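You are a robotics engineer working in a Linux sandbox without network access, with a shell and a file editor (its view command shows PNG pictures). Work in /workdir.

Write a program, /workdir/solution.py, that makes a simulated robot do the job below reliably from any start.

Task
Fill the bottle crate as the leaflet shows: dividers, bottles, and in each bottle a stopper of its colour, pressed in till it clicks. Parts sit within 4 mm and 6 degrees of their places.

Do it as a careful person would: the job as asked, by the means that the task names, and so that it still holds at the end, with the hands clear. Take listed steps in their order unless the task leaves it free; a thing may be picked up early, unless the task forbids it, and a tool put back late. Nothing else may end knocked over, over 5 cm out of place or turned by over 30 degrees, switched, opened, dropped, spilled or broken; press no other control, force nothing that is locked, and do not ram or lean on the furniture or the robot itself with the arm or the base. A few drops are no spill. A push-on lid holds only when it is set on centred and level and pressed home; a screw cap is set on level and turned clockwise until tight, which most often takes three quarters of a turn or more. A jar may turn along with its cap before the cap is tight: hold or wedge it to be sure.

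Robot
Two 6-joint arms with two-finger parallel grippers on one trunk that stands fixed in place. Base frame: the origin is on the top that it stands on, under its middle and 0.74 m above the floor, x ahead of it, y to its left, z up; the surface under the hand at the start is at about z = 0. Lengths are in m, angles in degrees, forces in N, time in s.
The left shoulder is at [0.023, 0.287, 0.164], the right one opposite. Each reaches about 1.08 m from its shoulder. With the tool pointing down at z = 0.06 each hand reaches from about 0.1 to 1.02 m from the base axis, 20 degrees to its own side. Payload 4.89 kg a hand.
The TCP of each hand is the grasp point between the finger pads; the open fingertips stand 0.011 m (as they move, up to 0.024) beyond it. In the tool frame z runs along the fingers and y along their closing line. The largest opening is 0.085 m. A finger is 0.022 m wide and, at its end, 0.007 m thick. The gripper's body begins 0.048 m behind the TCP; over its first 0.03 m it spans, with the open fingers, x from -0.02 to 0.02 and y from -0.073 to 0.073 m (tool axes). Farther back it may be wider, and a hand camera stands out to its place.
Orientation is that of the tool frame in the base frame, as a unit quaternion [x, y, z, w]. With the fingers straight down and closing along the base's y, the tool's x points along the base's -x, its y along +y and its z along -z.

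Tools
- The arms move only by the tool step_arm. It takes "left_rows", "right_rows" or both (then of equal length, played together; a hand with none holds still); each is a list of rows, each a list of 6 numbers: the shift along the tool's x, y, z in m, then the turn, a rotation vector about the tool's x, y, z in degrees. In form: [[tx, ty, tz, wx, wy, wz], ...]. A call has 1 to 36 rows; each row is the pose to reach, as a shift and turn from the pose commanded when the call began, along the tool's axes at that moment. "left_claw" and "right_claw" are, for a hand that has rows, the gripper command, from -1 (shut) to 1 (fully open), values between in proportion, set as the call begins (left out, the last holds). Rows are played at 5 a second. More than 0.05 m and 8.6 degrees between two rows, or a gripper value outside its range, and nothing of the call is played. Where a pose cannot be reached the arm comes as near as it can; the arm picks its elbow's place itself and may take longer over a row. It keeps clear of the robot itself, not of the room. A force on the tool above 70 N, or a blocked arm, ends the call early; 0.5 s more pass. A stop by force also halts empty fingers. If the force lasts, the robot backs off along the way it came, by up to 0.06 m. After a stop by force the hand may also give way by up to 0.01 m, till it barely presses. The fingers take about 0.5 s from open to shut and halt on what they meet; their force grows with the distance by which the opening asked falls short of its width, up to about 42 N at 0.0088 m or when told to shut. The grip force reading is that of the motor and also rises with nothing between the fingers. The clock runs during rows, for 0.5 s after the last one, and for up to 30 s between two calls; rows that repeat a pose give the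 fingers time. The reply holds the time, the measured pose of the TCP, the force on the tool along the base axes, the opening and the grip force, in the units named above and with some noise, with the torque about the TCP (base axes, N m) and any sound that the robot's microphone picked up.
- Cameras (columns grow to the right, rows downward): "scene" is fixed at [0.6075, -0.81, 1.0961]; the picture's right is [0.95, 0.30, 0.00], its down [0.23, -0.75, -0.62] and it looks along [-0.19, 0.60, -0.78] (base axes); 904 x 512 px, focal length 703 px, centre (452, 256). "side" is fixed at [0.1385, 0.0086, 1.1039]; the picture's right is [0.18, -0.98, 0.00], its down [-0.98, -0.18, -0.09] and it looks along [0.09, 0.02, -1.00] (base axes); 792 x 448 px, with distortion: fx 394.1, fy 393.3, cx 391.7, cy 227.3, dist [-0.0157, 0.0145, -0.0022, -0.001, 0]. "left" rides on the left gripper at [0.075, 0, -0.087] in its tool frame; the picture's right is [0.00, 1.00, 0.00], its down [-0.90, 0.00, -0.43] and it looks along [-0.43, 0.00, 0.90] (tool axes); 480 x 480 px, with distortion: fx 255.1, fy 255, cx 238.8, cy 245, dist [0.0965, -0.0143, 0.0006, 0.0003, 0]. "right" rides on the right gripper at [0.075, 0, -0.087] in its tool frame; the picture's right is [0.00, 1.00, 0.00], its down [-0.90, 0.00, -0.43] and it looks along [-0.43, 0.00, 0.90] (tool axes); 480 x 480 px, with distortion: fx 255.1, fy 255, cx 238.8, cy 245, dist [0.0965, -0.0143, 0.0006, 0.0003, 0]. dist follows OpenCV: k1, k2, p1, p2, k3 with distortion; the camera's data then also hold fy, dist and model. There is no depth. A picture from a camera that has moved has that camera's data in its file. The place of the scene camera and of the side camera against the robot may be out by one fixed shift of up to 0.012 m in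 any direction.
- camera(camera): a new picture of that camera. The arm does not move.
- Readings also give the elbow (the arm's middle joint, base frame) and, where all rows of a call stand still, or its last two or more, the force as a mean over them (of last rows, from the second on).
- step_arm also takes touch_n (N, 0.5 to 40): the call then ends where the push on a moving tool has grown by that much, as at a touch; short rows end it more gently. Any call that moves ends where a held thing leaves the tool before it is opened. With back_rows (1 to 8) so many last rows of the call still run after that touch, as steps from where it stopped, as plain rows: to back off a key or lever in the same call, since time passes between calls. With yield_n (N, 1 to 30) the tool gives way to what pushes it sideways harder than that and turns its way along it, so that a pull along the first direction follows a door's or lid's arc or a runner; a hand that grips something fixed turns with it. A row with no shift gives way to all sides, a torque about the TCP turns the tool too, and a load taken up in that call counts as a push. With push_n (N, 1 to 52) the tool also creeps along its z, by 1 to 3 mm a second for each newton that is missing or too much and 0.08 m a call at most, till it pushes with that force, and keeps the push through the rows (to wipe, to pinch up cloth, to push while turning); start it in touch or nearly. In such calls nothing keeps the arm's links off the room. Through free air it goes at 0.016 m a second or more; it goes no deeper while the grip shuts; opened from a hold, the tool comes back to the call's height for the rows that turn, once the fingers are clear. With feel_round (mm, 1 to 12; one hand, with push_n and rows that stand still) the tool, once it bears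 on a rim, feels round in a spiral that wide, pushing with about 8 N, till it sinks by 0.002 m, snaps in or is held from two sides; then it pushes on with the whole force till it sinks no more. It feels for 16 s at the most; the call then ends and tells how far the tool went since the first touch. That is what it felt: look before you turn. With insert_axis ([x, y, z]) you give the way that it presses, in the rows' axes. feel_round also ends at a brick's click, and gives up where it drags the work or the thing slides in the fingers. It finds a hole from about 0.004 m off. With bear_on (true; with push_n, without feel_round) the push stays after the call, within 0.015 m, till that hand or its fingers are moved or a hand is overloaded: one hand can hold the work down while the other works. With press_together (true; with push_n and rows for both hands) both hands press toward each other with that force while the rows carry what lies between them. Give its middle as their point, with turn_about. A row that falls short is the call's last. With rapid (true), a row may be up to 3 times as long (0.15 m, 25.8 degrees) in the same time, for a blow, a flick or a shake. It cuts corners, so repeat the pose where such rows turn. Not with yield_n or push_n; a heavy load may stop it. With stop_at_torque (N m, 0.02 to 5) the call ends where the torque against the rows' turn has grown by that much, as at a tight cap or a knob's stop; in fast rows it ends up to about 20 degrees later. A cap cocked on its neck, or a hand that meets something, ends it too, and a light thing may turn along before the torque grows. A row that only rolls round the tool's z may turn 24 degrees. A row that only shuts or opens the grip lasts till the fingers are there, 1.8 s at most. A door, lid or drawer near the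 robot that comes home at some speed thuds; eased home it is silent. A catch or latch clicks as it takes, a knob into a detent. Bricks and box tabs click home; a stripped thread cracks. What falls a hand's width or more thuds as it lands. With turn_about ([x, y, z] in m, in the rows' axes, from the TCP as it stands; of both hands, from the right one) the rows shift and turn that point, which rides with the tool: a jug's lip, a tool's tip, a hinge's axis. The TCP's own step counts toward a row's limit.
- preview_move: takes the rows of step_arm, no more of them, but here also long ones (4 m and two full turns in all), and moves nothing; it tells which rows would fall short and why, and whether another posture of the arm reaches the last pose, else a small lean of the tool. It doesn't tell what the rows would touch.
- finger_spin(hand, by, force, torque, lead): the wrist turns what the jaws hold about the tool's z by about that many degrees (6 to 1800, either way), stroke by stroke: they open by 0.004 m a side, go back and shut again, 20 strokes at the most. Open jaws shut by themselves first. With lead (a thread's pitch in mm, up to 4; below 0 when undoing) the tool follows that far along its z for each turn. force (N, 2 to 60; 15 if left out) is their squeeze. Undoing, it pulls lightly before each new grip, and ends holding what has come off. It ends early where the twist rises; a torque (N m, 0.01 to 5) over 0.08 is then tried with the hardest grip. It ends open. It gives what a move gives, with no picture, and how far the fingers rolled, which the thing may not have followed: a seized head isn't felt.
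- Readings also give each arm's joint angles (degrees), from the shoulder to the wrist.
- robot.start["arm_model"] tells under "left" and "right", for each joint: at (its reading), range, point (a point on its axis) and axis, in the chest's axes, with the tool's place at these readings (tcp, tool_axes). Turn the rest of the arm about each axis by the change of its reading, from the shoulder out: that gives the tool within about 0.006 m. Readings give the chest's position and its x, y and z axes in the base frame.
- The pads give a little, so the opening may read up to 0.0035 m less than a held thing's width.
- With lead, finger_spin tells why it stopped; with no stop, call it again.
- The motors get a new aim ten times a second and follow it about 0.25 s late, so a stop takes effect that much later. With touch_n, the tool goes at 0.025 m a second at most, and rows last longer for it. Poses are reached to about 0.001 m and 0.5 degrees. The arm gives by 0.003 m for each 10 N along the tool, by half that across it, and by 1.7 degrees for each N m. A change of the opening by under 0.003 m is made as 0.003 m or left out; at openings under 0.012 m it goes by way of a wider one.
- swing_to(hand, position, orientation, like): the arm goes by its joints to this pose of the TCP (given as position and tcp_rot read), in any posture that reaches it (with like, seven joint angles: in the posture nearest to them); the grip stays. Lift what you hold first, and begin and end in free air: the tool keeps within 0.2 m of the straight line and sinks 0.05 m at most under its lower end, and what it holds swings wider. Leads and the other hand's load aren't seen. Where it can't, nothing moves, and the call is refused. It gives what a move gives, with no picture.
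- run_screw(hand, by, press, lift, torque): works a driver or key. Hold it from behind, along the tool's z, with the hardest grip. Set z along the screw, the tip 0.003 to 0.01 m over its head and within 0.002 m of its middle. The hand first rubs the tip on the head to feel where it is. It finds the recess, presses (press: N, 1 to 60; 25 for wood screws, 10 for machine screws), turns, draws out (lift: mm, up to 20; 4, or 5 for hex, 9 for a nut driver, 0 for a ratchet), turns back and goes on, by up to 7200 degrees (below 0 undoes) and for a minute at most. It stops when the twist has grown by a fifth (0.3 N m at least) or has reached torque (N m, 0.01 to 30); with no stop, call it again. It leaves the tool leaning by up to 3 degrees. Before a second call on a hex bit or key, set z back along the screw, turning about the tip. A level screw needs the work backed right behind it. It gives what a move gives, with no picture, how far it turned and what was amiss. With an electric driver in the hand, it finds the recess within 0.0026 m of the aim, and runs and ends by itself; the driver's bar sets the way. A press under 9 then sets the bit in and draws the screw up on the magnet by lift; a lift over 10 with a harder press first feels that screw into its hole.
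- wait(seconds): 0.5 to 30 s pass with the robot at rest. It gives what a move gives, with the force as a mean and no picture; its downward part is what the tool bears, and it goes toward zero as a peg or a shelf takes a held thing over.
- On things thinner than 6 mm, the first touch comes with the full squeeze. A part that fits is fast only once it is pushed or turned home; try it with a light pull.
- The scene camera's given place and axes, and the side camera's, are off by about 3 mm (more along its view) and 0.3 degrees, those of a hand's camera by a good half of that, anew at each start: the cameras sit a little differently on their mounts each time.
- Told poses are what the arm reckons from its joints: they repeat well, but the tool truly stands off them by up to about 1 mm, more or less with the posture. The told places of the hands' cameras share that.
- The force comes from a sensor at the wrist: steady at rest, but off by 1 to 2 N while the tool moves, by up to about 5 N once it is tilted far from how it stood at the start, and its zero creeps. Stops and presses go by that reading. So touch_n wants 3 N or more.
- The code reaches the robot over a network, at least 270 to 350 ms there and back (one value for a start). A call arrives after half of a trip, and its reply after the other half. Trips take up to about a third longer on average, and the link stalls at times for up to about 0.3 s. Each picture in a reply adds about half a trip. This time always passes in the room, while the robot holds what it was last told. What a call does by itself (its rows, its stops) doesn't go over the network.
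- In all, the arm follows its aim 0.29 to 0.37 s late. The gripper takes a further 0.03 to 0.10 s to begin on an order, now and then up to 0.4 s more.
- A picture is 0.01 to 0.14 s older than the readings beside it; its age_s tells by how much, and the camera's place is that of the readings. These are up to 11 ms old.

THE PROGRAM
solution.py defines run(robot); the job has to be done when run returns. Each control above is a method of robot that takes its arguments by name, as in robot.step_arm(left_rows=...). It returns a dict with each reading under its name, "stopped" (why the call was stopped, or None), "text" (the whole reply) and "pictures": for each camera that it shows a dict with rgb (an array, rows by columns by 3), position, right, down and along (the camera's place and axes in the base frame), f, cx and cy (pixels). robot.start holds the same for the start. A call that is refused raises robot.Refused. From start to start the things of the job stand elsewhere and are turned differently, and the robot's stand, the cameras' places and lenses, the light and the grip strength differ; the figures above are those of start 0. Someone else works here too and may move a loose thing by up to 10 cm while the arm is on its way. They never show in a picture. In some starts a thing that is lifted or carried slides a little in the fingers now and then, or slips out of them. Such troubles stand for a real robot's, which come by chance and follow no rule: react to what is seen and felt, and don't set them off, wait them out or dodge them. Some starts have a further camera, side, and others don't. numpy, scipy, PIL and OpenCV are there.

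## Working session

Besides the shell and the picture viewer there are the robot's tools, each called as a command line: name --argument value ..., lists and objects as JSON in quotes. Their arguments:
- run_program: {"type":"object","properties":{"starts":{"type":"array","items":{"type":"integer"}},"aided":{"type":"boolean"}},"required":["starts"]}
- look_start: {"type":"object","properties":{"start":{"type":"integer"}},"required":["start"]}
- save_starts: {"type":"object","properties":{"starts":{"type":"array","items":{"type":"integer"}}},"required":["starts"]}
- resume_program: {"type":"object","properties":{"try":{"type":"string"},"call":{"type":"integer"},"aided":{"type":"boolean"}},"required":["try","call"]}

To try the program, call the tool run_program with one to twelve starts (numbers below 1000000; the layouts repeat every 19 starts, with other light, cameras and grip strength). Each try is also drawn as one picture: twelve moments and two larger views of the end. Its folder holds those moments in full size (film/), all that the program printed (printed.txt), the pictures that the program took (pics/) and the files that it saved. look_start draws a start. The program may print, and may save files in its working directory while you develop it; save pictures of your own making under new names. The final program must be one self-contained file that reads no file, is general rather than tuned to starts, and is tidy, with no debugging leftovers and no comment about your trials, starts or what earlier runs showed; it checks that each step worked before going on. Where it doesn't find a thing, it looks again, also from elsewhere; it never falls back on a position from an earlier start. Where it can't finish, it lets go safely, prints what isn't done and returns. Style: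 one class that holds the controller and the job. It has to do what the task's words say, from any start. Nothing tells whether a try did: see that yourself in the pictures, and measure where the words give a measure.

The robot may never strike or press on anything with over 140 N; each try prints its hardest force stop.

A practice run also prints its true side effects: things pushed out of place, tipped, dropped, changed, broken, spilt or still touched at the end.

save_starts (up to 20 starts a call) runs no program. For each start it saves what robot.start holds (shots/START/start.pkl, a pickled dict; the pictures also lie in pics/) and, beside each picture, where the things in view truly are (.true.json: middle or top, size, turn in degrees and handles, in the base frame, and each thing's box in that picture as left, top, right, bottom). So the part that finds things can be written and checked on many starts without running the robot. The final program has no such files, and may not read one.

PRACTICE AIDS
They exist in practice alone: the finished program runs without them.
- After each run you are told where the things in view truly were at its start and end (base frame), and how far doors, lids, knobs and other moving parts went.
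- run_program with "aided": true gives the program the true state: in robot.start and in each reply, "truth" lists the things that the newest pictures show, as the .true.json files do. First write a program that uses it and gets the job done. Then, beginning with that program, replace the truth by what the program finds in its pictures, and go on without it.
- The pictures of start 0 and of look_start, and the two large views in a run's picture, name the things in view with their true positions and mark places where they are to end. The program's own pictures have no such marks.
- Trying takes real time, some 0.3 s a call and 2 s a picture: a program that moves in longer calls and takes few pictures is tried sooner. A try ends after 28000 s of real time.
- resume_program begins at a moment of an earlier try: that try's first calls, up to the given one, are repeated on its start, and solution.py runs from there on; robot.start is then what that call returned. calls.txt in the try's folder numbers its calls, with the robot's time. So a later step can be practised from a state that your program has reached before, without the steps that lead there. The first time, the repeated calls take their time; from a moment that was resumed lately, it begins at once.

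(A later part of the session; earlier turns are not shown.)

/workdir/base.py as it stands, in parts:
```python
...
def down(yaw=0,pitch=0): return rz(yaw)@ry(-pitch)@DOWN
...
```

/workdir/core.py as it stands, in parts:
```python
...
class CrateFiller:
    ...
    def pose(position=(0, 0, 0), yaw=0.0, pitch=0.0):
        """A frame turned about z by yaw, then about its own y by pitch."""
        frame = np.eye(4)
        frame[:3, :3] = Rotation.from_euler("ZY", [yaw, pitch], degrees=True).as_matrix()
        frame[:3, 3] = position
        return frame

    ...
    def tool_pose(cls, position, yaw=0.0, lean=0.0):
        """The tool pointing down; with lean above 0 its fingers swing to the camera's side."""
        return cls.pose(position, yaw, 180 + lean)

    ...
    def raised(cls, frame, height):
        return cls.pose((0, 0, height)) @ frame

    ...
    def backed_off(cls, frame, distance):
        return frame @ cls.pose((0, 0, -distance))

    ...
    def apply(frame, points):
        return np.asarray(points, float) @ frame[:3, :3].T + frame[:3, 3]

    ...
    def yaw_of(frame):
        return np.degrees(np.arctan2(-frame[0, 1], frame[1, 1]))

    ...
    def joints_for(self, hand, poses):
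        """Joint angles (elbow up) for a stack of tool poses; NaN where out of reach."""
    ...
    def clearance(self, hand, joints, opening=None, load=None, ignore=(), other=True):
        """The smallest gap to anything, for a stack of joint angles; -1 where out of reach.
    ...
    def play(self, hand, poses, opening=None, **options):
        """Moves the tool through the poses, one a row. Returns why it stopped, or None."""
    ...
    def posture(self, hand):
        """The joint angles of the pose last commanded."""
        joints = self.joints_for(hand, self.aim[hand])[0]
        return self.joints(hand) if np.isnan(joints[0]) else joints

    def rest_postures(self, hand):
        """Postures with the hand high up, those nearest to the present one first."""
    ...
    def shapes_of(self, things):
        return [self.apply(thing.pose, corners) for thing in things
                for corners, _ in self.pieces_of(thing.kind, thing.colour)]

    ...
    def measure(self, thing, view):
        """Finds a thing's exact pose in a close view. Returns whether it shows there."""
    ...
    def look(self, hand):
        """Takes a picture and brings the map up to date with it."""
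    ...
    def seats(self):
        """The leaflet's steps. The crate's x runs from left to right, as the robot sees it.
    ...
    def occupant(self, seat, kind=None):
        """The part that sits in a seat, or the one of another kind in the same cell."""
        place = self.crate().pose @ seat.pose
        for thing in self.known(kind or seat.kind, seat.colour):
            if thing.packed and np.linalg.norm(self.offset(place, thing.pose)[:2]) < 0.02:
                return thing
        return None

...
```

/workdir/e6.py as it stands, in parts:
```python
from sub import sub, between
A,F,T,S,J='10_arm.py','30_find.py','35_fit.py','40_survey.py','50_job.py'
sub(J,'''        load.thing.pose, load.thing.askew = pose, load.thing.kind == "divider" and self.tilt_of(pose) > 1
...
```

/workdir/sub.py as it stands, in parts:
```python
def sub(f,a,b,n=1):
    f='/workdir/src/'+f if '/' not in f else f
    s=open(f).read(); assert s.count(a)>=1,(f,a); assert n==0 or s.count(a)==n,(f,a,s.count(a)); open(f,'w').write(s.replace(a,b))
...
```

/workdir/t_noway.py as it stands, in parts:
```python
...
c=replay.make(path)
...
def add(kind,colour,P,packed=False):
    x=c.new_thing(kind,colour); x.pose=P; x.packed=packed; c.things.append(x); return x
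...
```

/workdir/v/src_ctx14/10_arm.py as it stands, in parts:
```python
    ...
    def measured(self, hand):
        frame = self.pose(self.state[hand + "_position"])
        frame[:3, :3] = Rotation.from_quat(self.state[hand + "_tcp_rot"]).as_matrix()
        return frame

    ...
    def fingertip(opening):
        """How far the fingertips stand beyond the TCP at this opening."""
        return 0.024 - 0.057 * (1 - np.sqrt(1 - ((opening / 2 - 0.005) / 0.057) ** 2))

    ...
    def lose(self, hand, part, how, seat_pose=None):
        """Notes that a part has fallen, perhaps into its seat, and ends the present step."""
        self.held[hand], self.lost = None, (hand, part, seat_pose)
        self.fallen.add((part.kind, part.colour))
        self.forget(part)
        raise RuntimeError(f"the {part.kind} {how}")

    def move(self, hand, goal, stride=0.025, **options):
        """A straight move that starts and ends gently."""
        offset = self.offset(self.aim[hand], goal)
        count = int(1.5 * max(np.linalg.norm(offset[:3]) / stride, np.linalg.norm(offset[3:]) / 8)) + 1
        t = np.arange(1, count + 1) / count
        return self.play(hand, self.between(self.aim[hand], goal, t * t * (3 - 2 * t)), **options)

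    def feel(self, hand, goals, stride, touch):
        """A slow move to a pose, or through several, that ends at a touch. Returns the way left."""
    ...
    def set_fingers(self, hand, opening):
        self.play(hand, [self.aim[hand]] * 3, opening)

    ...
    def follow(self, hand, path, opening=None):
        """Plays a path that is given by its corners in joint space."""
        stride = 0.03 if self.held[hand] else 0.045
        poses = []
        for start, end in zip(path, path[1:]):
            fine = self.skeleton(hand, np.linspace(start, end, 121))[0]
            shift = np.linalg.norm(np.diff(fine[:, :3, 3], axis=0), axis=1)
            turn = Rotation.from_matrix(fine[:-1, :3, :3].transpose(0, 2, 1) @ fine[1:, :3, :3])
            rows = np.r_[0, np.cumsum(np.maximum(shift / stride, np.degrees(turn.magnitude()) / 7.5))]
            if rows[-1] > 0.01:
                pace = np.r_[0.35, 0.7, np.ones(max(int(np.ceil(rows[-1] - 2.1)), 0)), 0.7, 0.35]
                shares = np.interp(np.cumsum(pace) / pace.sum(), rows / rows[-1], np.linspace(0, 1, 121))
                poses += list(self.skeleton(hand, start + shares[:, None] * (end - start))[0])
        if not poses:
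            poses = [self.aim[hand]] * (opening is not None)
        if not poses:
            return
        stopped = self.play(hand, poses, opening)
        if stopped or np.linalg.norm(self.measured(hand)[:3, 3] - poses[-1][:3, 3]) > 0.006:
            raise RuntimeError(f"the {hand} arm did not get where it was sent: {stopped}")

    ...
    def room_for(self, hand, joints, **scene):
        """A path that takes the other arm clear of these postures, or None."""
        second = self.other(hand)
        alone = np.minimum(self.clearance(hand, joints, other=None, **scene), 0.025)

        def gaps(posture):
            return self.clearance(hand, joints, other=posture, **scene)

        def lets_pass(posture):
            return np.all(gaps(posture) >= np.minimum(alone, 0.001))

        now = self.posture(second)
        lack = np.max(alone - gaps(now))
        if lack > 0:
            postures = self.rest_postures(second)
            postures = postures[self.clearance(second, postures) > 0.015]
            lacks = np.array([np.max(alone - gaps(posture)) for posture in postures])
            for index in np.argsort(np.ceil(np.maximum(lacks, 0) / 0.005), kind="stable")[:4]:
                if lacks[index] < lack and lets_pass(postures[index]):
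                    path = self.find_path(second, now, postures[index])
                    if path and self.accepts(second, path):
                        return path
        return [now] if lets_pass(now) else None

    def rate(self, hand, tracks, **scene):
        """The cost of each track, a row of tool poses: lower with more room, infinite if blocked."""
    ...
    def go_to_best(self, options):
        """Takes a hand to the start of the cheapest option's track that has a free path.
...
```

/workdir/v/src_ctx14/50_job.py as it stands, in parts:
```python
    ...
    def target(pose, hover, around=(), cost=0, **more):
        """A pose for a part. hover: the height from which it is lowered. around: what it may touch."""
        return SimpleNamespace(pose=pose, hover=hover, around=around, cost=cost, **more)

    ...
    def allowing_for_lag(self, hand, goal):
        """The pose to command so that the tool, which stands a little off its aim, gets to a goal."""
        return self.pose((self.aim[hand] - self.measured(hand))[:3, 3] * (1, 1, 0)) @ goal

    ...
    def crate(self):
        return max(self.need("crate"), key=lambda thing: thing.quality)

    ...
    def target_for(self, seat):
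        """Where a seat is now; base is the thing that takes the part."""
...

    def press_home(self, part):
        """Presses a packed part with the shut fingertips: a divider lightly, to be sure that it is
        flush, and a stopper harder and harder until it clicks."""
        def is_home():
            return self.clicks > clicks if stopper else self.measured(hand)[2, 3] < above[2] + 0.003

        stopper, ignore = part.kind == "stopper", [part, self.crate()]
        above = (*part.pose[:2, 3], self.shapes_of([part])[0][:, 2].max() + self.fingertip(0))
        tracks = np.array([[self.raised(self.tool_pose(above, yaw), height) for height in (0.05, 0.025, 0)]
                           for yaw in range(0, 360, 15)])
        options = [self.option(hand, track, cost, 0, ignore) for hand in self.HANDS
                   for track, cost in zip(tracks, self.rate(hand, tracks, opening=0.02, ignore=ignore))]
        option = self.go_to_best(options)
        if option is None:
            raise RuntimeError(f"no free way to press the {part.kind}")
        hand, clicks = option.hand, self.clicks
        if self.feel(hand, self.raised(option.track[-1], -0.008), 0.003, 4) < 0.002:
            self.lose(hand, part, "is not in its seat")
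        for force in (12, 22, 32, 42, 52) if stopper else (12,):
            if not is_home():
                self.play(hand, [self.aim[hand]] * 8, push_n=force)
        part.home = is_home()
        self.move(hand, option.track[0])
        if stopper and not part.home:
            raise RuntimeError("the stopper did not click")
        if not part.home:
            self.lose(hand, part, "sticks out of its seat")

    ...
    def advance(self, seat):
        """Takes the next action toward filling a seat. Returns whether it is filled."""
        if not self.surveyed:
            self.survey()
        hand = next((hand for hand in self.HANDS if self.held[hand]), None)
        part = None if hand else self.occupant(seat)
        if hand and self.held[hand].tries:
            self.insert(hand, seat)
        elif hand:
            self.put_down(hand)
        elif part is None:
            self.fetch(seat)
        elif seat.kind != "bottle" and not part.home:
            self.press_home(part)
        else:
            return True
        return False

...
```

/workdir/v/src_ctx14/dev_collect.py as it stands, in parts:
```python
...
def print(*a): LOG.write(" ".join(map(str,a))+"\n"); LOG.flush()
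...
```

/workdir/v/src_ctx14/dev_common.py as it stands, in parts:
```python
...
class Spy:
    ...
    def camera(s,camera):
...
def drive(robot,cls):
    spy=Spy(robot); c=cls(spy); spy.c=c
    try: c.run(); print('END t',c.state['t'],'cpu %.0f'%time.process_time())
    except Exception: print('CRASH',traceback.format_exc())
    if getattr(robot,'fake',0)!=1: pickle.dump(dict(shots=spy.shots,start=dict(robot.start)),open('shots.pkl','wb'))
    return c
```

```bash
cd /workdir; export OMP_NUM_THREADS=1; cat >> t_noway.py <<'E'
o=min(opts,key=lambda o:o.cost); J=np.r_[[q],c.joints_for('left',o.track)]; sc=dict(ignore=o.ignore,opening=None,load=load)
print('alone',c.clearance('left',J,other=None,**sc),'now',c.clearance('left',J,other=c.posture('right'),**sc))
R=c.rest_postures('right'); print(len(R),c.posture('right'))
for p in R[:40]: print(p,c.clearance('right',p),c.clearance('left',J,other=p,**sc))
for op in (0.046,0.03):
  for dz in (0,0.01,0.02,0.03,0.05,-0.02):
    print(op,dz,c.clearance('left',c.joints_for('left',c.raised(c.aim['left'],dz)),opening=op),end=' ')
  print()
E
python3 t_noway.py | tail -50
```

```text
start gaps [0.0123] [-0.0013]
0.46026621617024244 None None 0.034186601638793945
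0.5069639734442919 None None 0.034346580505371094
0.5249045060984159 None None 0.03460359573364258
0.5680384055509307 None None 0.03406667709350586
0.5948468122023478 None None 0.03466963768005371
alone [0.0123 0.0555 0.0428 0.0314 0.0232] now [-0.0013  0.0555  0.0428  0.0314  0.0232]
100 [ 45.6473 -20.2311  50.4575  30.5754  90.2207  86.3565]
[ 45.     -20.      50.      30.      90.      86.3565] [-0.0404] [-0.0013  0.0555  0.0428  0.0314  0.0232]
[ 45.     -12.      70.      58.      90.      86.3565] [-0.0404] [-0.0013  0.0012  0.0153  0.0308  0.0232]
[ 45.     -20.     100.      80.      90.      86.3565] [-0.0404] [-0.0967 -0.0311 -0.0311 -0.0311 -0.0308]
[ 60.     -20.      50.      30.      90.      86.3565] [-0.0404] [-0.0013  0.0555  0.0428  0.0314  0.0232]
[ 30.     -20.      50.      30.      90.      86.3565] [-0.0464] [-0.0101  0.0555  0.0428  0.0314  0.0232]
[45.      0.     85.     85.     90.     86.3565] [-0.0404] [-0.0827 -0.1405 -0.1407 -0.1407 -0.1407]
[45.     15.     45.     60.     90.     86.3565] [-0.0404] [-0.0013 -0.087  -0.0721 -0.0561 -0.0392]
[ 45.     -38.     105.      67.      90.      86.3565] [-0.0404] [-0.0013  0.0555  0.0428  0.0314  0.0232]
[ 60.     -12.      70.      58.      90.      86.3565] [-0.0404] [-0.0013  0.0509  0.0428  0.0314  0.0232]
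[ 30.     -12.      70.      58.      90.      86.3565] [-0.0464] [-0.0101 -0.0245 -0.0114  0.0034  0.0196]
[ 60.     -20.     100.      80.      90.      86.3565] [-0.0404] [-0.0552  0.027   0.027   0.027   0.0232]
[ 30.     -20.     100.      80.      90.      86.3565] [-0.0464] [-0.0671 -0.0661 -0.0621 -0.0559 -0.0519]
[ 75.     -20.      50.      30.      90.      86.3565] [-0.0404] [-0.0013  0.0555  0.0428  0.0314  0.0232]
[ 15.     -20.      50.      30.      90.      86.3565] [-0.0622] [-0.0264  0.0555  0.0428  0.0314  0.0232]
[60.      0.     85.     85.     90.     86.3565] [-0.0868] [-0.1744 -0.0507 -0.0507 -0.0507 -0.0507]
[60.     15.     45.     60.     90.     86.3565] [-0.0404] [-0.0802 -0.0746 -0.0703 -0.0649 -0.0583]
[30.      0.     85.     85.     90.     86.3565] [-0.0464] [-0.0101 -0.1145 -0.1157 -0.1163 -0.1163]
[30.     15.     45.     60.     90.     86.3565] [-0.0464] [-0.0101 -0.0442 -0.032  -0.0175 -0.0015]
[ 60.     -38.     105.      67.      90.      86.3565] [-0.0404] [-0.0013  0.0555  0.0428  0.0314  0.0232]
[ 30.     -38.     105.      67.      90.      86.3565] [-0.0464] [-0.0101  0.0555  0.0428  0.0314  0.0232]
[ 15.     -12.      70.      58.      90.      86.3565] [-0.0622] [-0.0264  0.003   0.014   0.0268  0.0232]
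[ 15.     -20.     100.      80.      90.      86.3565] [-0.0622] [-0.0264 -0.0457 -0.0322 -0.0274 -0.0223]
[ 90.     -20.      50.      30.      90.      86.3565] [-0.0404] [-0.0013  0.0555  0.0428  0.0314  0.0232]
[  0.     -20.      50.      30.      90.      86.3565] [-0.0872] [-0.0485  0.0555  0.0428  0.0314  0.0232]
[15.      0.     85.     85.     90.     86.3565] [-0.0622] [-0.0264  0.0004  0.0001  0.0001  0.0001]
[15.     15.     45.     60.     90.     86.3565] [-0.0622] [-0.0264  0.051   0.0428  0.0314  0.0232]
[ 75.     -38.     105.      67.      90.      86.3565] [-0.0404] [-0.0013  0.0555  0.0428  0.0314  0.0232]
[ 15.     -38.     105.      67.      90.      86.3565] [-0.0622] [-0.0264  0.0415  0.0428  0.0314  0.0232]
[  0.     -12.      70.      58.      90.      86.3565] [-0.0872] [-0.0485  0.0555  0.0428  0.0314  0.0232]
[  0.     -20.     100.      80.      90.      86.3565] [-0.0872] [-0.0485  0.0353  0.0428  0.0314  0.0232]
[105.     -20.      50.      30.      90.      86.3565] [-0.0404] [-0.0013  0.0555  0.0428  0.0314  0.0232]
[-15.     -20.      50.      30.      90.      86.3565] [-0.1201] [-0.0747  0.0555  0.0428  0.0314  0.0232]
[ 0.      0.     85.     85.     90.     86.3565] [-0.0872] [-0.0485  0.0555  0.0428  0.0314  0.0232]
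[ 0.     15.     45.     60.     90.     86.3565] [-0.0872] [-0.0485  0.0555  0.0428  0.0314  0.0232]
[ 90.     -38.     105.      67.      90.      86.3565] [-0.0404] [-0.0013  0.0555  0.0428  0.0314  0.0232]
[  0.     -38.     105.      67.      90.      86.3565] [-0.0872] [-0.0485  0.0555  0.0428  0.0314  0.0232]
[-15.     -12.      70.      58.      90.      86.3565] [-0.1201] [-0.0747  0.0555  0.0428  0.0314  0.0232]
[-15.     -20.     100.      80.      90.      86.3565] [-0.1201] [-0.0747  0.0555  0.0428  0.0314  0.0232]
[120.     -20.      50.      30.      90.      86.3565] [-0.0404] [-0.0013  0.0555  0.0428  0.0314  0.0232]
[-30.     -20.      50.      30.      90.      86.3565] [-0.1536] [-0.1008  0.0555  0.0428  0.0314  0.0232]
0.046 0 [-0.0013] 0.046 0.01 [-0.0017] 0.046 0.02 [-0.0013] 0.046 0.03 [0.0001] 0.046 0.05 [0.0052] 0.046 -0.02 [0.0022] 
0.03 0 [-0.0036] 0.03 0.01 [-0.002] 0.03 0.02 [-0.0013] 0.03 0.03 [0.0001] 0.03 0.05 [0.0052] 0.03 -0.02 [-0.0033] 
```

```bash
cd /workdir; export OMP_NUM_THREADS=1; cat sub.py; grep -n "def new_thing" -A8 src/*.py | head -20; python3 - <<'E'
from sub import *
sub('10_arm.py','''        """A path that takes the other arm clear of these postures, or None."""
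''','''        """A path that takes the other arm clear of these postures, or None.

        The first posture is the present one. It needs no more room if the other arm stays where it is.
        """
''')
sub('10_arm.py','''        def lets_pass(posture):
            return np.all(gaps(posture) >= np.minimum(alone, 0.001))
''','''        def lets_pass(posture):
            return gaps(posture) >= np.minimum(alone, 0.001)
''')
sub('10_arm.py','lets_pass(postures[index]):','lets_pass(postures[index]).all():')
sub('10_arm.py','if lets_pass(now) else None','if lets_pass(now)[1:].all() else None')
sub('10_arm.py','''f"the {hand} arm did not get where it was sent: {stopped}")''','''f"the {hand} arm did not get where it was sent ({stopped or 'fell short'})")''')
s=open('src/50_job.py').read()
a=s.index('    def press_home(self, part):'); b=s.index('        for force in (12, 22')
s=s[:a]+'''    def go_over(self, part, point, yaws, opening, around):
        """Takes a hand over a point of a packed part, with the fingers straight down. Returns that option."""
        ignore = [part, around]
        tracks = np.array([[self.raised(self.tool_pose(point, yaw), height) for height in (0.05, 0.025, 0)]
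                           for yaw in yaws])
        costs = [self.rate(hand, tracks, opening=max(opening, 0.02), ignore=ignore) for hand in self.HANDS]
        option = self.go_to_best([self.option(hand, track, cost, opening, ignore)
                                  for hand, row in zip(self.HANDS, costs) for track, cost in zip(tracks, row)])
        if option is None:
            raise RuntimeError(f"no free way down to the {part.kind}")
        return option

    def straighten(self, stopper, target):
        """Rights a stopper that is cocked in its bottle: the fingers shut on its head twice, crosswise."""
        stopper.pose, yaws, opening = target.pose, range(0, 360, 15), 0.06
        head = self.apply(target.pose, (0, 0, 0.016 + self.fingertip(0.03)))
        for _ in range(2):
            option = self.go_over(stopper, head, yaws, opening, target.base)
            if self.feel(option.hand, self.allowing_for_lag(option.hand, option.track[-1]), 0.004, 4) < 0.005:
                self.set_fingers(option.hand, 0)
                self.set_fingers(option.hand, opening)
            self.move(option.hand, option.track[0])
            yaws = [self.yaw_of(option.track[0]) + turn for turn in (-90, 90)]

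    def press_home(self, part, seat):
        """Presses a packed part with the shut fingertips: a divider lightly, to be sure that it is
        flush, and a stopper harder and harder until it clicks. One that stands too high is righted first."""
        def is_home():
            return self.clicks > clicks if stopper else self.measured(hand)[2, 3] < above[2] + 0.003

        stopper = part.kind == "stopper"
        above = (*part.pose[:2, 3], self.shapes_of([part])[0][:, 2].max() + self.fingertip(0))
        option = self.go_over(part, above, range(0, 360, 15), 0, self.crate())
        hand, clicks = option.hand, self.clicks
        proud = self.feel(hand, self.raised(option.track[-1], -0.008), 0.003, 4) - 0.008
        if proud < -0.006:
            self.lose(hand, part, "is not in its seat")
        part.righted = stopper and proud > 0.006 and not part.righted
        if part.righted:
            self.move(hand, option.track[0])
            return self.straighten(part, self.target_for(seat))
'''+s[b:]
s=s.replace('self.press_home(part)','self.press_home(part, seat)')
open('src/50_job.py','w').write(s)
E
grep -n "def righted" src/*.py
```

```text
def sub(f,a,b,n=1):
    f='/workdir/src/'+f if '/' not in f else f
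    s=open(f).read(); assert s.count(a)>=1,(f,a); assert n==0 or s.count(a)==n,(f,a,s.count(a)); open(f,'w').write(s.replace(a,b))
def between(f,a,b,new):
    """replaces from the start of a up to (not including) b"""
    f='/workdir/src/'+f; s=open(f).read(); i=s.index(a); j=s.index(b,i+1) if b else len(s); open(f,'w').write(s[:i]+new+s[j:])
src/40_survey.py:4:    def new_thing(self, kind, colour):
src/40_survey.py-5-        """An entry for the map. While a part of its sort is missing, it may have come to rest anyhow."""
src/40_survey.py-6-        fallen = (kind, colour) in self.fallen and len(self.known(kind, colour)) < 2
src/40_survey.py-7-        return SimpleNamespace(serial=next(self.serial), kind=kind, colour=colour, pose=None,
src/40_survey.py-8-                               quality=0, clues=[], misses=0, measured=False, fallen=fallen,
src/40_survey.py-9-                               askew=fallen and kind != "stopper", packed=False, home=False,
src/40_survey.py-10-                               slot_trust=0 if fallen else self.PLAIN_SLOT)
src/40_survey.py-11-
src/40_survey.py-12-    def forget(self, thing):
src/50_job.py:156:    def righted(self, pose):
```

```bash
cd /workdir; export OMP_NUM_THREADS=1; python3 - <<'E'
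from sub import *
sub('50_job.py','part.righted','part.straightened',0)
sub('40_survey.py','''                               slot_trust=0''','''                               straightened=False, slot_trust=0''')
E
cat > src/dev_cock_tail.py <<'E'
class Cock(Real):
    """resumed at 055_start118 call 358: cocks the green stopper again and again"""
    def truth_of(s,tag,hand='left'):
        s.robot.camera(camera=hand)
        T=[t for t in s.robot.truth if 'green' in t['name'] and abs(t['centre'][0]-.34)<.03 or 'crate' in t['name']]
        print('TRUE',tag,[(t['name'].split()[-1],t['centre'],t['tilt']) for t in T])
    def run(s):
        s.walls=np.array([.73,.59]); s.table_edges=np.array([[-.03,-.73],[.75,.61]]); s.surveyed=True
        C=s.pose((.308,-.06,0),-90); s.add('crate',None,C).quality=1; s.crate_frame=C
        s.add('leaflet',None,s.pose((.619,.125,0),-89))
        for seat in s.seats()[:-1]: x=s.add(seat.kind,seat.colour,C@seat.pose); x.packed=True
        seat=s.seats()[-2]; bottle=s.occupant(seat,'bottle'); rng=np.random.default_rng(SEED)
        for i in range(N):
            if i:
                T=s.target_for(seat); head=s.apply(T.pose,(0,0,.0175+s.fingertip(.03)))
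                o=s.go_over(x,head,[rng.uniform(0,360)+k*90 for k in range(4)],.046,bottle); h=o.hand
                s.feel(h,o.track[-1],.004,4); s.set_fingers(h,0); s.move(h,s.raised(s.aim[h],.0075))
                F=s.pose(s.apply(T.pose,(0,0,.0115)),s.yaw_of(s.aim[h])); a=rng.choice([-1,1])*rng.uniform(20,34)
                s.move(h,F@s.pose(pitch=a)@np.linalg.inv(F)@s.aim[h]); s.feel(h,s.raised(s.aim[h],-.003),.001,4)
                s.set_fingers(h,.046); s.move(h,s.backed_off(s.aim[h],.055)); s.truth_of('cocked %.0f'%a,h)
                if i%3==0:
                    o=s.go_over(x,(*T.pose[:2,3],.1978),range(0,360,15),0,s.crate()); h=o.hand
                    left=s.feel(h,s.raised(o.track[-1],-.008),.003,4)
                    if left>.014:
                        for f in (12,22): s.play(h,[s.aim[h]]*8,push_n=f)
                    s.move(h,o.track[0]); s.truth_of('wedged',h)
            x.straightened=False
            s.press_home(x,seat); s.truth_of('after straightened=%s home=%s'%(x.straightened,x.home))
            if x.home: return
            s.measure(bottle,s.look('left'))
        s.press_home(x,seat); s.truth_of('end home=%s'%x.home)
SEED,N=1,12
CLS=Cock
E
./mk real cock; awk 'length>110' core.py; python3 t_noway.py | sed -n 6,11p
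```

```text
                                  for hand, row in zip(self.HANDS, costs) for track, cost in zip(tracks, row)])
start gaps [0.0123] [-0.0013]
0.46026621617024244 1 True 0.03975319862365723
0.5069639734442919 1 True 0.03986406326293945
0.5249045060984159 1 True 0.04030585289001465
0.5680384055509307 1 True 0.04024028778076172
0.5948468122023478 1 True 0.039136409759521484
```

resume_program --try "055_start118" --call 358 --aided true

```text
start 118: the program crashed; ended at 765 s after 0 calls; force stops 0; side effects: none; picture: runs/059_start118/film.png
truly, at the start (base frame, m): slotted divider middle [0.528, -0.208, 0.044], turned -31.0 degrees; slotted divider middle [0.499, -0.256, 0.044], turned -31.0 degrees; cream liqueur bottle middle [0.269, 0.092, 0.075], turned 120.0 degrees; cream liqueur bottle middle [0.259, 0.324, 0.075], turned -70.0 degrees; red liqueur bottle middle [0.192, 0.194, 0.075], turned -164.0 degrees; red liqueur bottle middle [0.438, 0.023, 0.075], turned 69.0 degrees; green liqueur bottle middle [0.167, 0.062, 0.075], turned -145.0 degrees; green liqueur bottle middle [0.389, 0.149, 0.075], turned -64.0 degrees; cream stopper middle [0.016, -0.124, 0.015], turned -173.0 degrees; cream stopper middle [0.476, -0.05, 0.015], turned -23.0 degrees; red stopper middle [0.123, -0.059, 0.015], turned 2.0 degrees; red stopper middle [0.405, -0.375, 0.015], turned 117.0 degrees; green stopper middle [0.374, -0.238, 0.015], turned -119.0 degrees; green stopper middle [0.149, -0.325, 0.015], turned -97.0 degrees; leaflet middle [0.619, 0.125, 0.133], turned -89.0 degrees; divider rack middle [0.514, -0.232, 0.013], turned -31.0 degrees
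truly, at the end (base frame, m): slotted divider middle [0.309, -0.091, 0.04], turned 0.0 degrees; slotted divider middle [0.308, -0.029, 0.04], turned 0.0 degrees; cream liqueur bottle middle [0.34, 0.001, 0.083], turned 108.0 degrees; cream liqueur bottle middle [0.278, 0.002, 0.083], turned -93.0 degrees; red liqueur bottle middle [0.277, -0.06, 0.083], turned 160.0 degrees; red liqueur bottle middle [0.339, -0.06, 0.083], turned 40.0 degrees; green liqueur bottle middle [0.339, -0.122, 0.083], turned 173.0 degrees; green liqueur bottle middle [0.279, -0.122, 0.083], turned -78.0 degrees; cream stopper middle [0.278, 0.002, 0.159], turned -103.0 degrees; cream stopper middle [0.34, 0.001, 0.159], turned -21.0 degrees; red stopper middle [0.277, -0.06, 0.159], turned 33.0 degrees; red stopper middle [0.339, -0.06, 0.159], turned 161.0 degrees; green stopper middle [0.336, -0.126, 0.165], turned 78.0 degrees; green stopper middle [0.167, -0.341, 0.015], turned -133.0 degrees; bottle crate middle [0.308, -0.06, 0.035], turned -90.0 degrees; divider rack middle [0.514, -0.232, 0.013], turned -31.0 degrees
Traceback (most recent call last):
  File "solution.py", line 2170, in run
    def run(robot): return drive(robot,CLS)
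                           ~~~~~^^^^^^^^^^^
  File "solution.py", line 2132, in drive
    spy=Spy(robot); c=cls(spy); spy.c=c
                      ~~~^^^^^
  File "solution.py", line 90, in __init__
    self.told_mount = {h: np.linalg.solve(self.aim[h], self.lens_pose(robot.start["pictures"][h]))
                                                                      ~~~~~~~~~~~~~~~~~~~~~~~^^^
KeyError: 'right'
```

```bash
cd /workdir; python3 - <<'E'
from sub import *
sub('50_job.py','''        costs = [self.rate(hand, tracks, opening=max(opening, 0.02), ignore=ignore) for hand in self.HANDS]
        option = self.go_to_best([self.option(hand, track, cost, opening, ignore)
                                  for hand, row in zip(self.HANDS, costs) for track, cost in zip(tracks, row)])
''','''        scene = dict(opening=max(opening, 0.02), ignore=ignore)
        option = self.go_to_best([self.option(hand, track, cost, opening, ignore) for hand in self.HANDS
                                  for track, cost in zip(tracks, self.rate(hand, tracks, **scene))])
''')
E
cat >> src/dev_cock_tail.py <<'E'
def run(robot):
    robot.start['pictures']['right']=robot.camera(camera='right')['pictures']['right']
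    return drive(robot,CLS)
E
./mk real cock; awk 'length>110' core.py
```

```text
(no output)
```

resume_program --try "055_start118" --call 358 --aided true

```text
start 118: the program ran to its end; ended at 877 s after 60 calls; force stops 0; side effects: none; picture: runs/060_start118/film.png
truly, at the start (base frame, m): slotted divider middle [0.528, -0.208, 0.044], turned -31.0 degrees; slotted divider middle [0.499, -0.256, 0.044], turned -31.0 degrees; cream liqueur bottle middle [0.269, 0.092, 0.075], turned 120.0 degrees; cream liqueur bottle middle [0.259, 0.324, 0.075], turned -70.0 degrees; red liqueur bottle middle [0.192, 0.194, 0.075], turned -164.0 degrees; red liqueur bottle middle [0.438, 0.023, 0.075], turned 69.0 degrees; green liqueur bottle middle [0.167, 0.062, 0.075], turned -145.0 degrees; green liqueur bottle middle [0.389, 0.149, 0.075], turned -64.0 degrees; cream stopper middle [0.016, -0.124, 0.015], turned -173.0 degrees; cream stopper middle [0.476, -0.05, 0.015], turned -23.0 degrees; red stopper middle [0.123, -0.059, 0.015], turned 2.0 degrees; red stopper middle [0.405, -0.375, 0.015], turned 117.0 degrees; green stopper middle [0.374, -0.238, 0.015], turned -119.0 degrees; green stopper middle [0.149, -0.325, 0.015], turned -97.0 degrees; leaflet middle [0.619, 0.125, 0.133], turned -89.0 degrees; divider rack middle [0.514, -0.232, 0.013], turned -31.0 degrees
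truly, at the end (base frame, m): slotted divider middle [0.309, -0.091, 0.04], turned 0.0 degrees; slotted divider middle [0.308, -0.029, 0.04], turned 0.0 degrees; cream liqueur bottle middle [0.34, 0.001, 0.083], turned 108.0 degrees; cream liqueur bottle middle [0.278, 0.002, 0.083], turned -93.0 degrees; red liqueur bottle middle [0.277, -0.06, 0.083], turned 160.0 degrees; red liqueur bottle middle [0.339, -0.06, 0.083], turned 40.0 degrees; green liqueur bottle middle [0.338, -0.123, 0.083], turned 172.0 degrees; green liqueur bottle middle [0.279, -0.122, 0.083], turned -78.0 degrees; cream stopper middle [0.278, 0.002, 0.159], turned -103.0 degrees; cream stopper middle [0.34, 0.001, 0.159], turned -21.0 degrees; red stopper middle [0.277, -0.06, 0.159], turned 33.0 degrees; red stopper middle [0.339, -0.06, 0.159], turned 161.0 degrees; green stopper middle [0.309, -0.086, 0.09], turned 55.0 degrees; green stopper middle [0.167, -0.341, 0.015], turned -133.0 degrees; bottle crate middle [0.308, -0.06, 0.035], turned -90.0 degrees; divider rack middle [0.514, -0.232, 0.013], turned -31.0 degrees
```

```bash
cd /workdir; cut -c1-210 runs/060_start118/log.txt | head -90
```

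```text
  press
    #2 t767.8 l n6 {'left_claw': -1.0} [0.3395, -0.1224, 0.2481] e [-0.1, -0.6, -0.3, -0.3, 0.0, -0.2] F [0.9, -0.7, 0.8] T [0.12, 0.12, 0.0] w 0.0 
    #3 t771.8 l n20 {'touch_n': 4} [0.3392, -0.1223, 0.2083] e [0.1, -0.4, -18.5, -0.3, 0.0, -0.2] F [0.9, -0.4, 0.9] T [0.09, 0.11, 0.0] w 0.0 stopped in row 16 (left) TOUCH's line, as far along as the tool go
    #4 t773.4 l n3 {} [0.3392, -0.1214, 0.2477] e [-0.6, 0.3, 0.1, 0.1, -0.1, 0.3] F [0.8, -1.5, -0.7] T [0.24, 0.1, 0.0] w 0.0 
    #6 t775.5 l n4 {'left_claw': 0.41} [0.3391, -0.1215, 0.2331] e [-0.4, 0.3, 0.0, 0.1, -0.1, 0.3] F [1.0, -1.0, 0.6] T [0.17, 0.11, 0.01] w 0.0596 
    #7 t779.0 l n13 {'touch_n': 4} [0.339, -0.1222, 0.1827] e [-0.3, 0.1, 0.4, 0.1, -0.1, 0.3] F [0.2, -1.0, 0.4] T [0.17, 0.01, 0.01] w 0.0596 
    #8 t781.0 l n3 {'left_claw': -1.0} [0.3391, -0.1222, 0.1828] e [-0.4, 0.1, 0.3, 0.1, -0.1, 0.3] F [0.1, -1.0, 0.4] T [0.19, -0.01, 0.01] w 0.0297 
    #9 t782.7 l n3 {'left_claw': 0.41} [0.339, -0.1222, 0.1827] e [-0.3, 0.1, 0.4, 0.1, -0.1, 0.3] F [0.2, -0.7, 0.4] T [0.14, 0.0, 0.01] w 0.06 
    #10 t784.5 l n4 {} [0.3391, -0.1214, 0.2329] e [-0.5, 0.4, 0.2, 0.3, -0.1, 0.3] F [0.1, -0.3, 0.2] T [0.06, 0.0, -0.02] w 0.06 
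    #12 t788.6 l n14 {'left_claw': 0.41} [0.339, -0.1215, 0.2325] e [0.4, 0.4, 0.6, 0.1, -0.0, 0.2] F [-0.1, -0.5, 0.4] T [0.1, -0.04, -0.01] w 0.06 
    #13 t792.2 l n13 {'touch_n': 4} [0.3392, -0.1224, 0.1827] e [-0.1, 0.2, 0.4, 0.1, -0.0, 0.2] F [0.4, -1.0, 1.5] T [0.16, 0.03, 0.0] w 0.06 
    #14 t794.1 l n3 {'left_claw': -1.0} [0.3391, -0.1226, 0.1829] e [-0.1, 0.0, 0.2, 0.1, -0.0, 0.2] F [-0.5, -1.0, 1.1] T [0.12, -0.02, -0.01] w 0.0315 
    #15 t795.9 l n3 {'left_claw': 0.41} [0.3391, -0.1226, 0.1829] e [-0.1, 0.0, 0.2, 0.1, -0.0, 0.2] F [0.0, -0.9, 0.1] T [0.15, -0.01, -0.01] w 0.06 
    #16 t797.6 l n4 {} [0.339, -0.1222, 0.2332] e [-0.1, -0.1, -0.1, 0.1, -0.0, 0.2] F [-0.3, -1.3, 0.0] T [0.2, -0.05, -0.02] w 0.06 
    #17 picture 0 left
TRUE after straightened=True home=False [('bottle', [0.339, -0.123, 0.083], 0), ('stopper', [0.339, -0.122, 0.161], 0), ('crate', [0.308, -0.06, 0.035], 0)]
    #18 picture 1 left
      new  rack#29 [0.515, -0.233]  err [1.2, -1.4, 0.0] tilt 0.0/0 
      new  rack#33 [0.252, -0.299]  notruth GHOST
      new green stopper#58 [0.152, -0.334]  err [-2.4, -1.6, 0.0] tilt 90.0/90 
  measure bottle#8 True share 0.80 moved [-0.9, 1.0, 0.0] err [-0.9, 2.0, -0.0] tilt 0.0/0
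    #20 t803.6 l n13 {'left_claw': 0.08} [0.3384, -0.1214, 0.2344] e [-0.1, 0.5, 0.2, 0.1, -0.1, 0.1] F [0.7, -1.2, 0.2] T [0.19, 0.08, -0.01] w 0.046 
    #21 t807.1 l n13 {'touch_n': 4} [0.338, -0.1211, 0.1844] e [-0.1, 0.0, 0.2, 0.1, -0.1, 0.1] F [0.7, -1.3, 0.8] T [0.19, 0.09, 0.01] w 0.046 
    #22 t809.1 l n3 {'left_claw': -1.0} [0.3381, -0.1212, 0.1846] e [-0.1, 0.2, 0.0, -0.1, -0.1, 0.1] F [0.9, -1.8, 0.8] T [0.21, 0.04, 0.0] w 0.0297 
    #23 t810.2 l n1 {} [0.3379, -0.121, 0.1918] e [-0.1, -0.1, 0.3, -0.1, -0.1, 0.1] F [0.5, -1.2, -1.1] T [0.14, -0.02, 0.0] w 0.0297 
    #24 t812.2 l n5 {} [0.3481, -0.1082, 0.1884] e [0.3, 0.0, -0.1, -0.1, 0.0, 0.1] F [-0.1, -1.6, 1.1] T [0.1, -0.01, -0.07] w 0.0297 
    #25 t814.1 l n4 {'touch_n': 4} [0.3483, -0.1089, 0.1872] e [-0.9, 0.6, -1.5, 0.0, -0.0, 0.1] F [0.0, -2.1, 1.2] T [0.18, 0.01, -0.09] w 0.0297 stopped in row 4 (left) TOUCH's line, as far along as the tool 
    #26 t815.9 l n3 {'left_claw': 0.08} [0.3486, -0.108, 0.1872] e [0.8, -0.3, -0.4, 0.0, -0.0, 0.0] F [-0.2, -1.5, 0.3] T [0.17, -0.05, -0.07] w 0.046 
    #27 t817.6 l n4 {} [0.3625, -0.0892, 0.2367] e [0.2, -1.0, -0.1, -0.1, 0.1, 0.0] F [0.3, -0.9, 1.4] T [0.15, -0.04, -0.09] w 0.046 
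    #28 picture 2 left
TRUE cocked -26 [('bottle', [0.339, -0.122, 0.083], 0), ('stopper', [0.341, -0.119, 0.165], 26), ('crate', [0.308, -0.06, 0.035], 0)]
  press
    #30 t820.8 l n7 {'left_claw': -1.0} [0.3392, -0.1214, 0.2482] e [0.5, -0.4, -0.4, -0.1, -0.0, -0.0] F [0.4, -0.8, -0.2] T [0.13, 0.04, -0.01] w 0.0 
    #31 t824.8 l n20 {'touch_n': 4} [0.3385, -0.1211, 0.208] e [0.0, -1.0, -18.2, -0.0, 0.0, -0.1] F [0.9, -0.9, 1.3] T [0.15, 0.11, 0.01] w 0.0 stopped in row 16 (left) TOUCH's line, as far along as the tool g
    #32 t826.4 l n3 {} [0.3389, -0.1223, 0.2478] e [-0.2, 0.2, -0.0, -0.2, -0.1, 0.5] F [0.2, -1.1, -0.3] T [0.17, 0.0, -0.02] w 0.0 
    #34 t828.5 l n4 {'left_claw': 0.41} [0.3387, -0.1213, 0.2334] e [0.3, 0.7, -0.3, -0.1, 0.1, 0.1] F [0.6, -0.9, -0.1] T [0.14, 0.07, 0.02] w 0.0605 
    #35 t832.0 l n13 {'touch_n': 4} [0.3379, -0.1211, 0.1829] e [0.1, 0.6, 0.2, -0.1, -0.0, 0.2] F [0.5, -1.3, 0.7] T [0.21, 0.05, 0.01] w 0.0605 
    #36 t834.0 l n3 {'left_claw': -1.0} [0.338, -0.1211, 0.1829] e [0.2, 0.7, 0.2, -0.1, 0.1, 0.2] F [0.9, -1.3, 0.4] T [0.15, 0.03, 0.0] w 0.0292 
    #37 t835.8 l n3 {'left_claw': 0.41} [0.338, -0.1211, 0.1829] e [0.2, 0.7, 0.2, -0.1, 0.1, 0.2] F [0.4, -0.9, 0.3] T [0.15, 0.04, 0.0] w 0.06 
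    #38 t837.5 l n4 {} [0.3377, -0.1209, 0.2337] e [-0.2, -0.3, -0.6, -0.1, 0.1, 0.2] F [0.3, -0.4, -0.5] T [0.07, 0.01, -0.01] w 0.06 
    #40 t841.6 l n14 {'left_claw': 0.41} [0.338, -0.1209, 0.2333] e [0.1, 0.0, -0.2, 0.1, -0.3, 0.2] F [0.1, -0.4, -0.4] T [0.08, -0.01, -0.01] w 0.06 
    #41 t845.2 l n13 {'touch_n': 4} [0.3383, -0.1211, 0.1832] e [-0.1, 0.2, -0.1, 0.1, -0.3, 0.3] F [-0.2, -0.5, 0.7] T [0.09, -0.03, 0.02] w 0.06 
    #42 t846.9 l n3 {'left_claw': -1.0} [0.3385, -0.121, 0.1836] e [-0.2, 0.4, -0.5, 0.1, -0.3, 0.3] F [0.5, 0.0, 1.2] T [0.09, 0.0, 0.01] w 0.032 
    #43 t848.7 l n3 {'left_claw': 0.41} [0.3385, -0.121, 0.1835] e [-0.2, 0.4, -0.4, 0.1, -0.3, 0.3] F [0.3, -0.4, 0.3] T [0.09, 0.03, 0.01] w 0.0605 
    #44 t850.5 l n4 {} [0.3384, -0.1211, 0.233] e [-0.3, 0.2, 0.1, 0.1, -0.3, 0.3] F [0.8, -1.2, -0.8] T [0.2, 0.1, -0.02] w 0.0605 
    #45 picture 3 left
TRUE after straightened=True home=False [('bottle', [0.338, -0.123, 0.083], 0), ('stopper', [0.339, -0.12, 0.165], 19), ('crate', [0.308, -0.06, 0.035], 0)]
    #46 picture 4 left
  measure bottle#8 True share 0.80 moved [-0.7, 0.0, 0.0] err [-0.7, 2.0, -0.0] tilt 0.0/0
    #48 t854.6 l n5 {'left_claw': 0.08} [0.3373, -0.1214, 0.235] e [-0.3, -0.2, -0.4, 0.1, -0.3, 0.1] F [0.8, -0.8, 0.4] T [0.14, 0.09, 0.0] w 0.0465 
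    #49 t858.2 l n13 {'touch_n': 4} [0.3379, -0.121, 0.1844] e [-0.3, 0.5, 0.2, 0.1, -0.2, -0.0] F [-0.5, -0.7, 0.3] T [0.12, -0.09, 0.0] w 0.0465 
    #50 t860.0 l n3 {'left_claw': -1.0} [0.338, -0.1209, 0.1845] e [-0.2, 0.6, 0.1, -0.0, -0.3, 0.1] F [0.3, -0.7, 0.2] T [0.19, -0.07, 0.0] w 0.0315 
    #51 t861.1 l n1 {} [0.3378, -0.1208, 0.1917] e [-0.0, 0.5, 0.4, 0.1, -0.3, 0.1] F [0.4, -0.5, -0.5] T [0.1, 0.04, -0.02] w 0.0315 
    #52 t863.3 l n6 {} [0.3293, -0.1041, 0.1876] e [-0.2, 0.8, -0.5, 0.1, 0.1, 0.1] F [-4.2, -0.1, 2.5] T [0.02, -0.57, 0.26] w 0.0315 
    #53 t865.0 l n4 {'touch_n': 4} [0.3298, -0.105, 0.1852] e [-1.4, 0.9, -0.5, -0.1, 0.0, 0.0] F [-4.3, 0.6, 4.3] T [-0.1, -0.61, 0.27] w 0.0315 
    #54 t866.8 l n3 {'left_claw': 0.08} [0.3288, -0.1045, 0.1839] e [0.0, 0.2, 0.1, -0.1, 0.0, 0.0] F [-4.5, 1.0, 0.7] T [-0.08, -0.57, 0.23] w 0.046 
    #55 t868.6 l n4 {} [0.3164, -0.0803, 0.2312] e [-0.6, 0.6, 0.6, -0.0, -0.2, 0.1] F [-5.1, 1.2, 1.0] T [-0.09, -0.62, 0.24] w 0.046 
    #56 picture 5 left
TRUE cocked -31 [('bottle', [0.338, -0.123, 0.083], 0), ('crate', [0.308, -0.06, 0.035], 0)]
  press
    #58 t871.7 l n6 {'left_claw': -1.0} [0.3381, -0.1207, 0.2482] e [0.2, 0.2, -0.4, -0.2, -0.1, 0.3] F [0.7, -1.2, -0.3] T [0.19, 0.09, -0.02] w 0.0 
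    #59 t876.7 l n20 {'touch_n': 4} [0.3384, -0.1209, 0.1899] e [-0.1, 0.4, -0.1, -0.2, -0.1, 0.3] F [0.3, -0.3, 0.9] T [0.06, 0.04, 0.01] w 0.0 
CRASH Traceback (most recent call last):
  File "solution.py", line 2133, in drive
    try: c.run(); print('END t',c.state['t'],'cpu %.0f'%time.process_time())
         ~~~~~^^
  File "solution.py", line 2198, in run
    s.press_home(x,seat); s.truth_of('after straightened=%s home=%s'%(x.straightened,x.home))
    ~~~~~~~~~~~~^^^^^^^^
  File "solution.py", line 2130, in press_home
    def press_home(s,*a): print('  press'); return super().press_home(*a)
                                                   ~~~~~~~~~~~~~~~~~~^^^^
  File "solution.py", line 1995, in press_home
    self.lose(hand, part, "is not in its seat")
    ~~~~~~~~~^^^^^^^^^^^^^^^^^^^^^^^^^^^^^^^^^^
  File "solution.py", line 491, in lose
    raise RuntimeError(f"the {part.kind} {how}")
RuntimeError: the stopper is not in its seat
```

```bash
cd /workdir; cat > src/dev_cock_tail.py <<'E'
class Cock(Real):
    """resumed at 055_start118 call 358: cocks the green stopper again and again"""
    def truth_of(s,tag,hand='left'):
        s.robot.camera(camera=hand)
        T=[t for t in s.robot.truth if 'green' in t['name'] and abs(t['centre'][0]-.34)<.03 or 'crate' in t['name']]
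        print('TRUE',tag,[(t['name'].split()[-1],t['centre'],t['tilt']) for t in T])
        return max([t['tilt'] for t in T if 'stopper' in t['name']],default=-1)
    def run(s):
        s.walls=np.array([.73,.59]); s.table_edges=np.array([[-.03,-.73],[.75,.61]]); s.surveyed=True
        C=s.pose((.308,-.06,0),-90); s.add('crate',None,C).quality=1; s.crate_frame=C
        s.add('leaflet',None,s.pose((.619,.125,0),-89))
        for seat in s.seats()[:-1]: x=s.add(seat.kind,seat.colour,C@seat.pose); x.packed=True
        seat=s.seats()[-2]; bottle=s.occupant(seat,'bottle'); rng=np.random.default_rng(SEED); tilt=32
        for i in range(N):
            T=s.target_for(seat)
            if tilt<3:
                head=s.apply(T.pose,(0,0,.0175+s.fingertip(.03)))
                o=s.go_over(x,head,[rng.uniform(0,360)+k*90 for k in range(4)],.046,bottle); h=o.hand
                s.feel(h,o.track[-1],.004,4); s.set_fingers(h,0); s.move(h,s.raised(s.aim[h],.0075))
                F=s.pose(s.apply(T.pose,(0,0,.0115)),s.yaw_of(s.aim[h])); a=rng.choice([-1,1])*rng.uniform(24,34)
                s.move(h,F@s.pose(pitch=a)@np.linalg.inv(F)@s.aim[h]); s.feel(h,s.raised(s.aim[h],-.003),.001,4)
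                s.set_fingers(h,.046); s.move(h,s.backed_off(s.aim[h],.055)); tilt=s.truth_of('cocked %.0f'%a,h)
            if tilt<0: return
            o=s.go_over(x,(*T.pose[:2,3],.1978),[rng.uniform(0,360)+k*90 for k in range(4)],0,s.crate()); h=o.hand
            left=s.feel(h,s.raised(o.track[-1],-.008),.003,4)
            if left>.014:
                for k in range(3):
                    if s.measured(h)[2,3]>.202: s.play(h,[s.aim[h]]*10,push_n=PUSH,yield_n=YIELD)
            s.move(h,s.raised(s.aim[h],.01)); s.move(h,o.track[0]); tilt=s.truth_of('after',h)
            if s.clicks: return
            s.measure(bottle,s.look('left'))
SEED,N,PUSH,YIELD=1,8,12,1.5
CLS=Cock
def run(robot):
    robot.start['pictures']['right']=robot.camera(camera='right')['pictures']['right']
    return drive(robot,CLS)
E
./mk real cock
```

```text
(no output)
```

resume_program --try "055_start118" --call 358 --aided true

```text
start 118: the program ran to its end; ended at 960 s after 103 calls; force stops 0; side effects: none; picture: runs/061_start118/film.png
truly, at the start (base frame, m): slotted divider middle [0.528, -0.208, 0.044], turned -31.0 degrees; slotted divider middle [0.499, -0.256, 0.044], turned -31.0 degrees; cream liqueur bottle middle [0.269, 0.092, 0.075], turned 120.0 degrees; cream liqueur bottle middle [0.259, 0.324, 0.075], turned -70.0 degrees; red liqueur bottle middle [0.192, 0.194, 0.075], turned -164.0 degrees; red liqueur bottle middle [0.438, 0.023, 0.075], turned 69.0 degrees; green liqueur bottle middle [0.167, 0.062, 0.075], turned -145.0 degrees; green liqueur bottle middle [0.389, 0.149, 0.075], turned -64.0 degrees; cream stopper middle [0.016, -0.124, 0.015], turned -173.0 degrees; cream stopper middle [0.476, -0.05, 0.015], turned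 -23.0 degrees; red stopper middle [0.123, -0.059, 0.015], turned 2.0 degrees; red stopper middle [0.405, -0.375, 0.015], turned 117.0 degrees; green stopper middle [0.374, -0.238, 0.015], turned -119.0 degrees; green stopper middle [0.149, -0.325, 0.015], turned -97.0 degrees; leaflet middle [0.619, 0.125, 0.133], turned -89.0 degrees; divider rack middle [0.514, -0.232, 0.013], turned -31.0 degrees
truly, at the end (base frame, m): slotted divider middle [0.309, -0.091, 0.04], turned 0.0 degrees; slotted divider middle [0.308, -0.029, 0.04], turned 0.0 degrees; cream liqueur bottle middle [0.34, 0.001, 0.083], turned 108.0 degrees; cream liqueur bottle middle [0.278, 0.001, 0.083], turned -93.0 degrees; red liqueur bottle middle [0.277, -0.06, 0.083], turned 160.0 degrees; red liqueur bottle middle [0.339, -0.06, 0.083], turned 40.0 degrees; green liqueur bottle middle [0.339, -0.123, 0.083], turned 173.0 degrees; green liqueur bottle middle [0.279, -0.122, 0.083], turned -78.0 degrees; cream stopper middle [0.278, 0.001, 0.159], turned -103.0 degrees; cream stopper middle [0.34, 0.001, 0.159], turned -21.0 degrees; red stopper middle [0.277, -0.06, 0.159], turned 33.0 degrees; red stopper middle [0.339, -0.06, 0.159], turned 161.0 degrees; green stopper middle [0.34, -0.119, 0.165], turned 77.0 degrees; green stopper middle [0.167, -0.341, 0.015], turned -133.0 degrees; bottle crate middle [0.308, -0.06, 0.035], turned -90.0 degrees; divider rack middle [0.514, -0.232, 0.013], turned -31.0 degrees
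```

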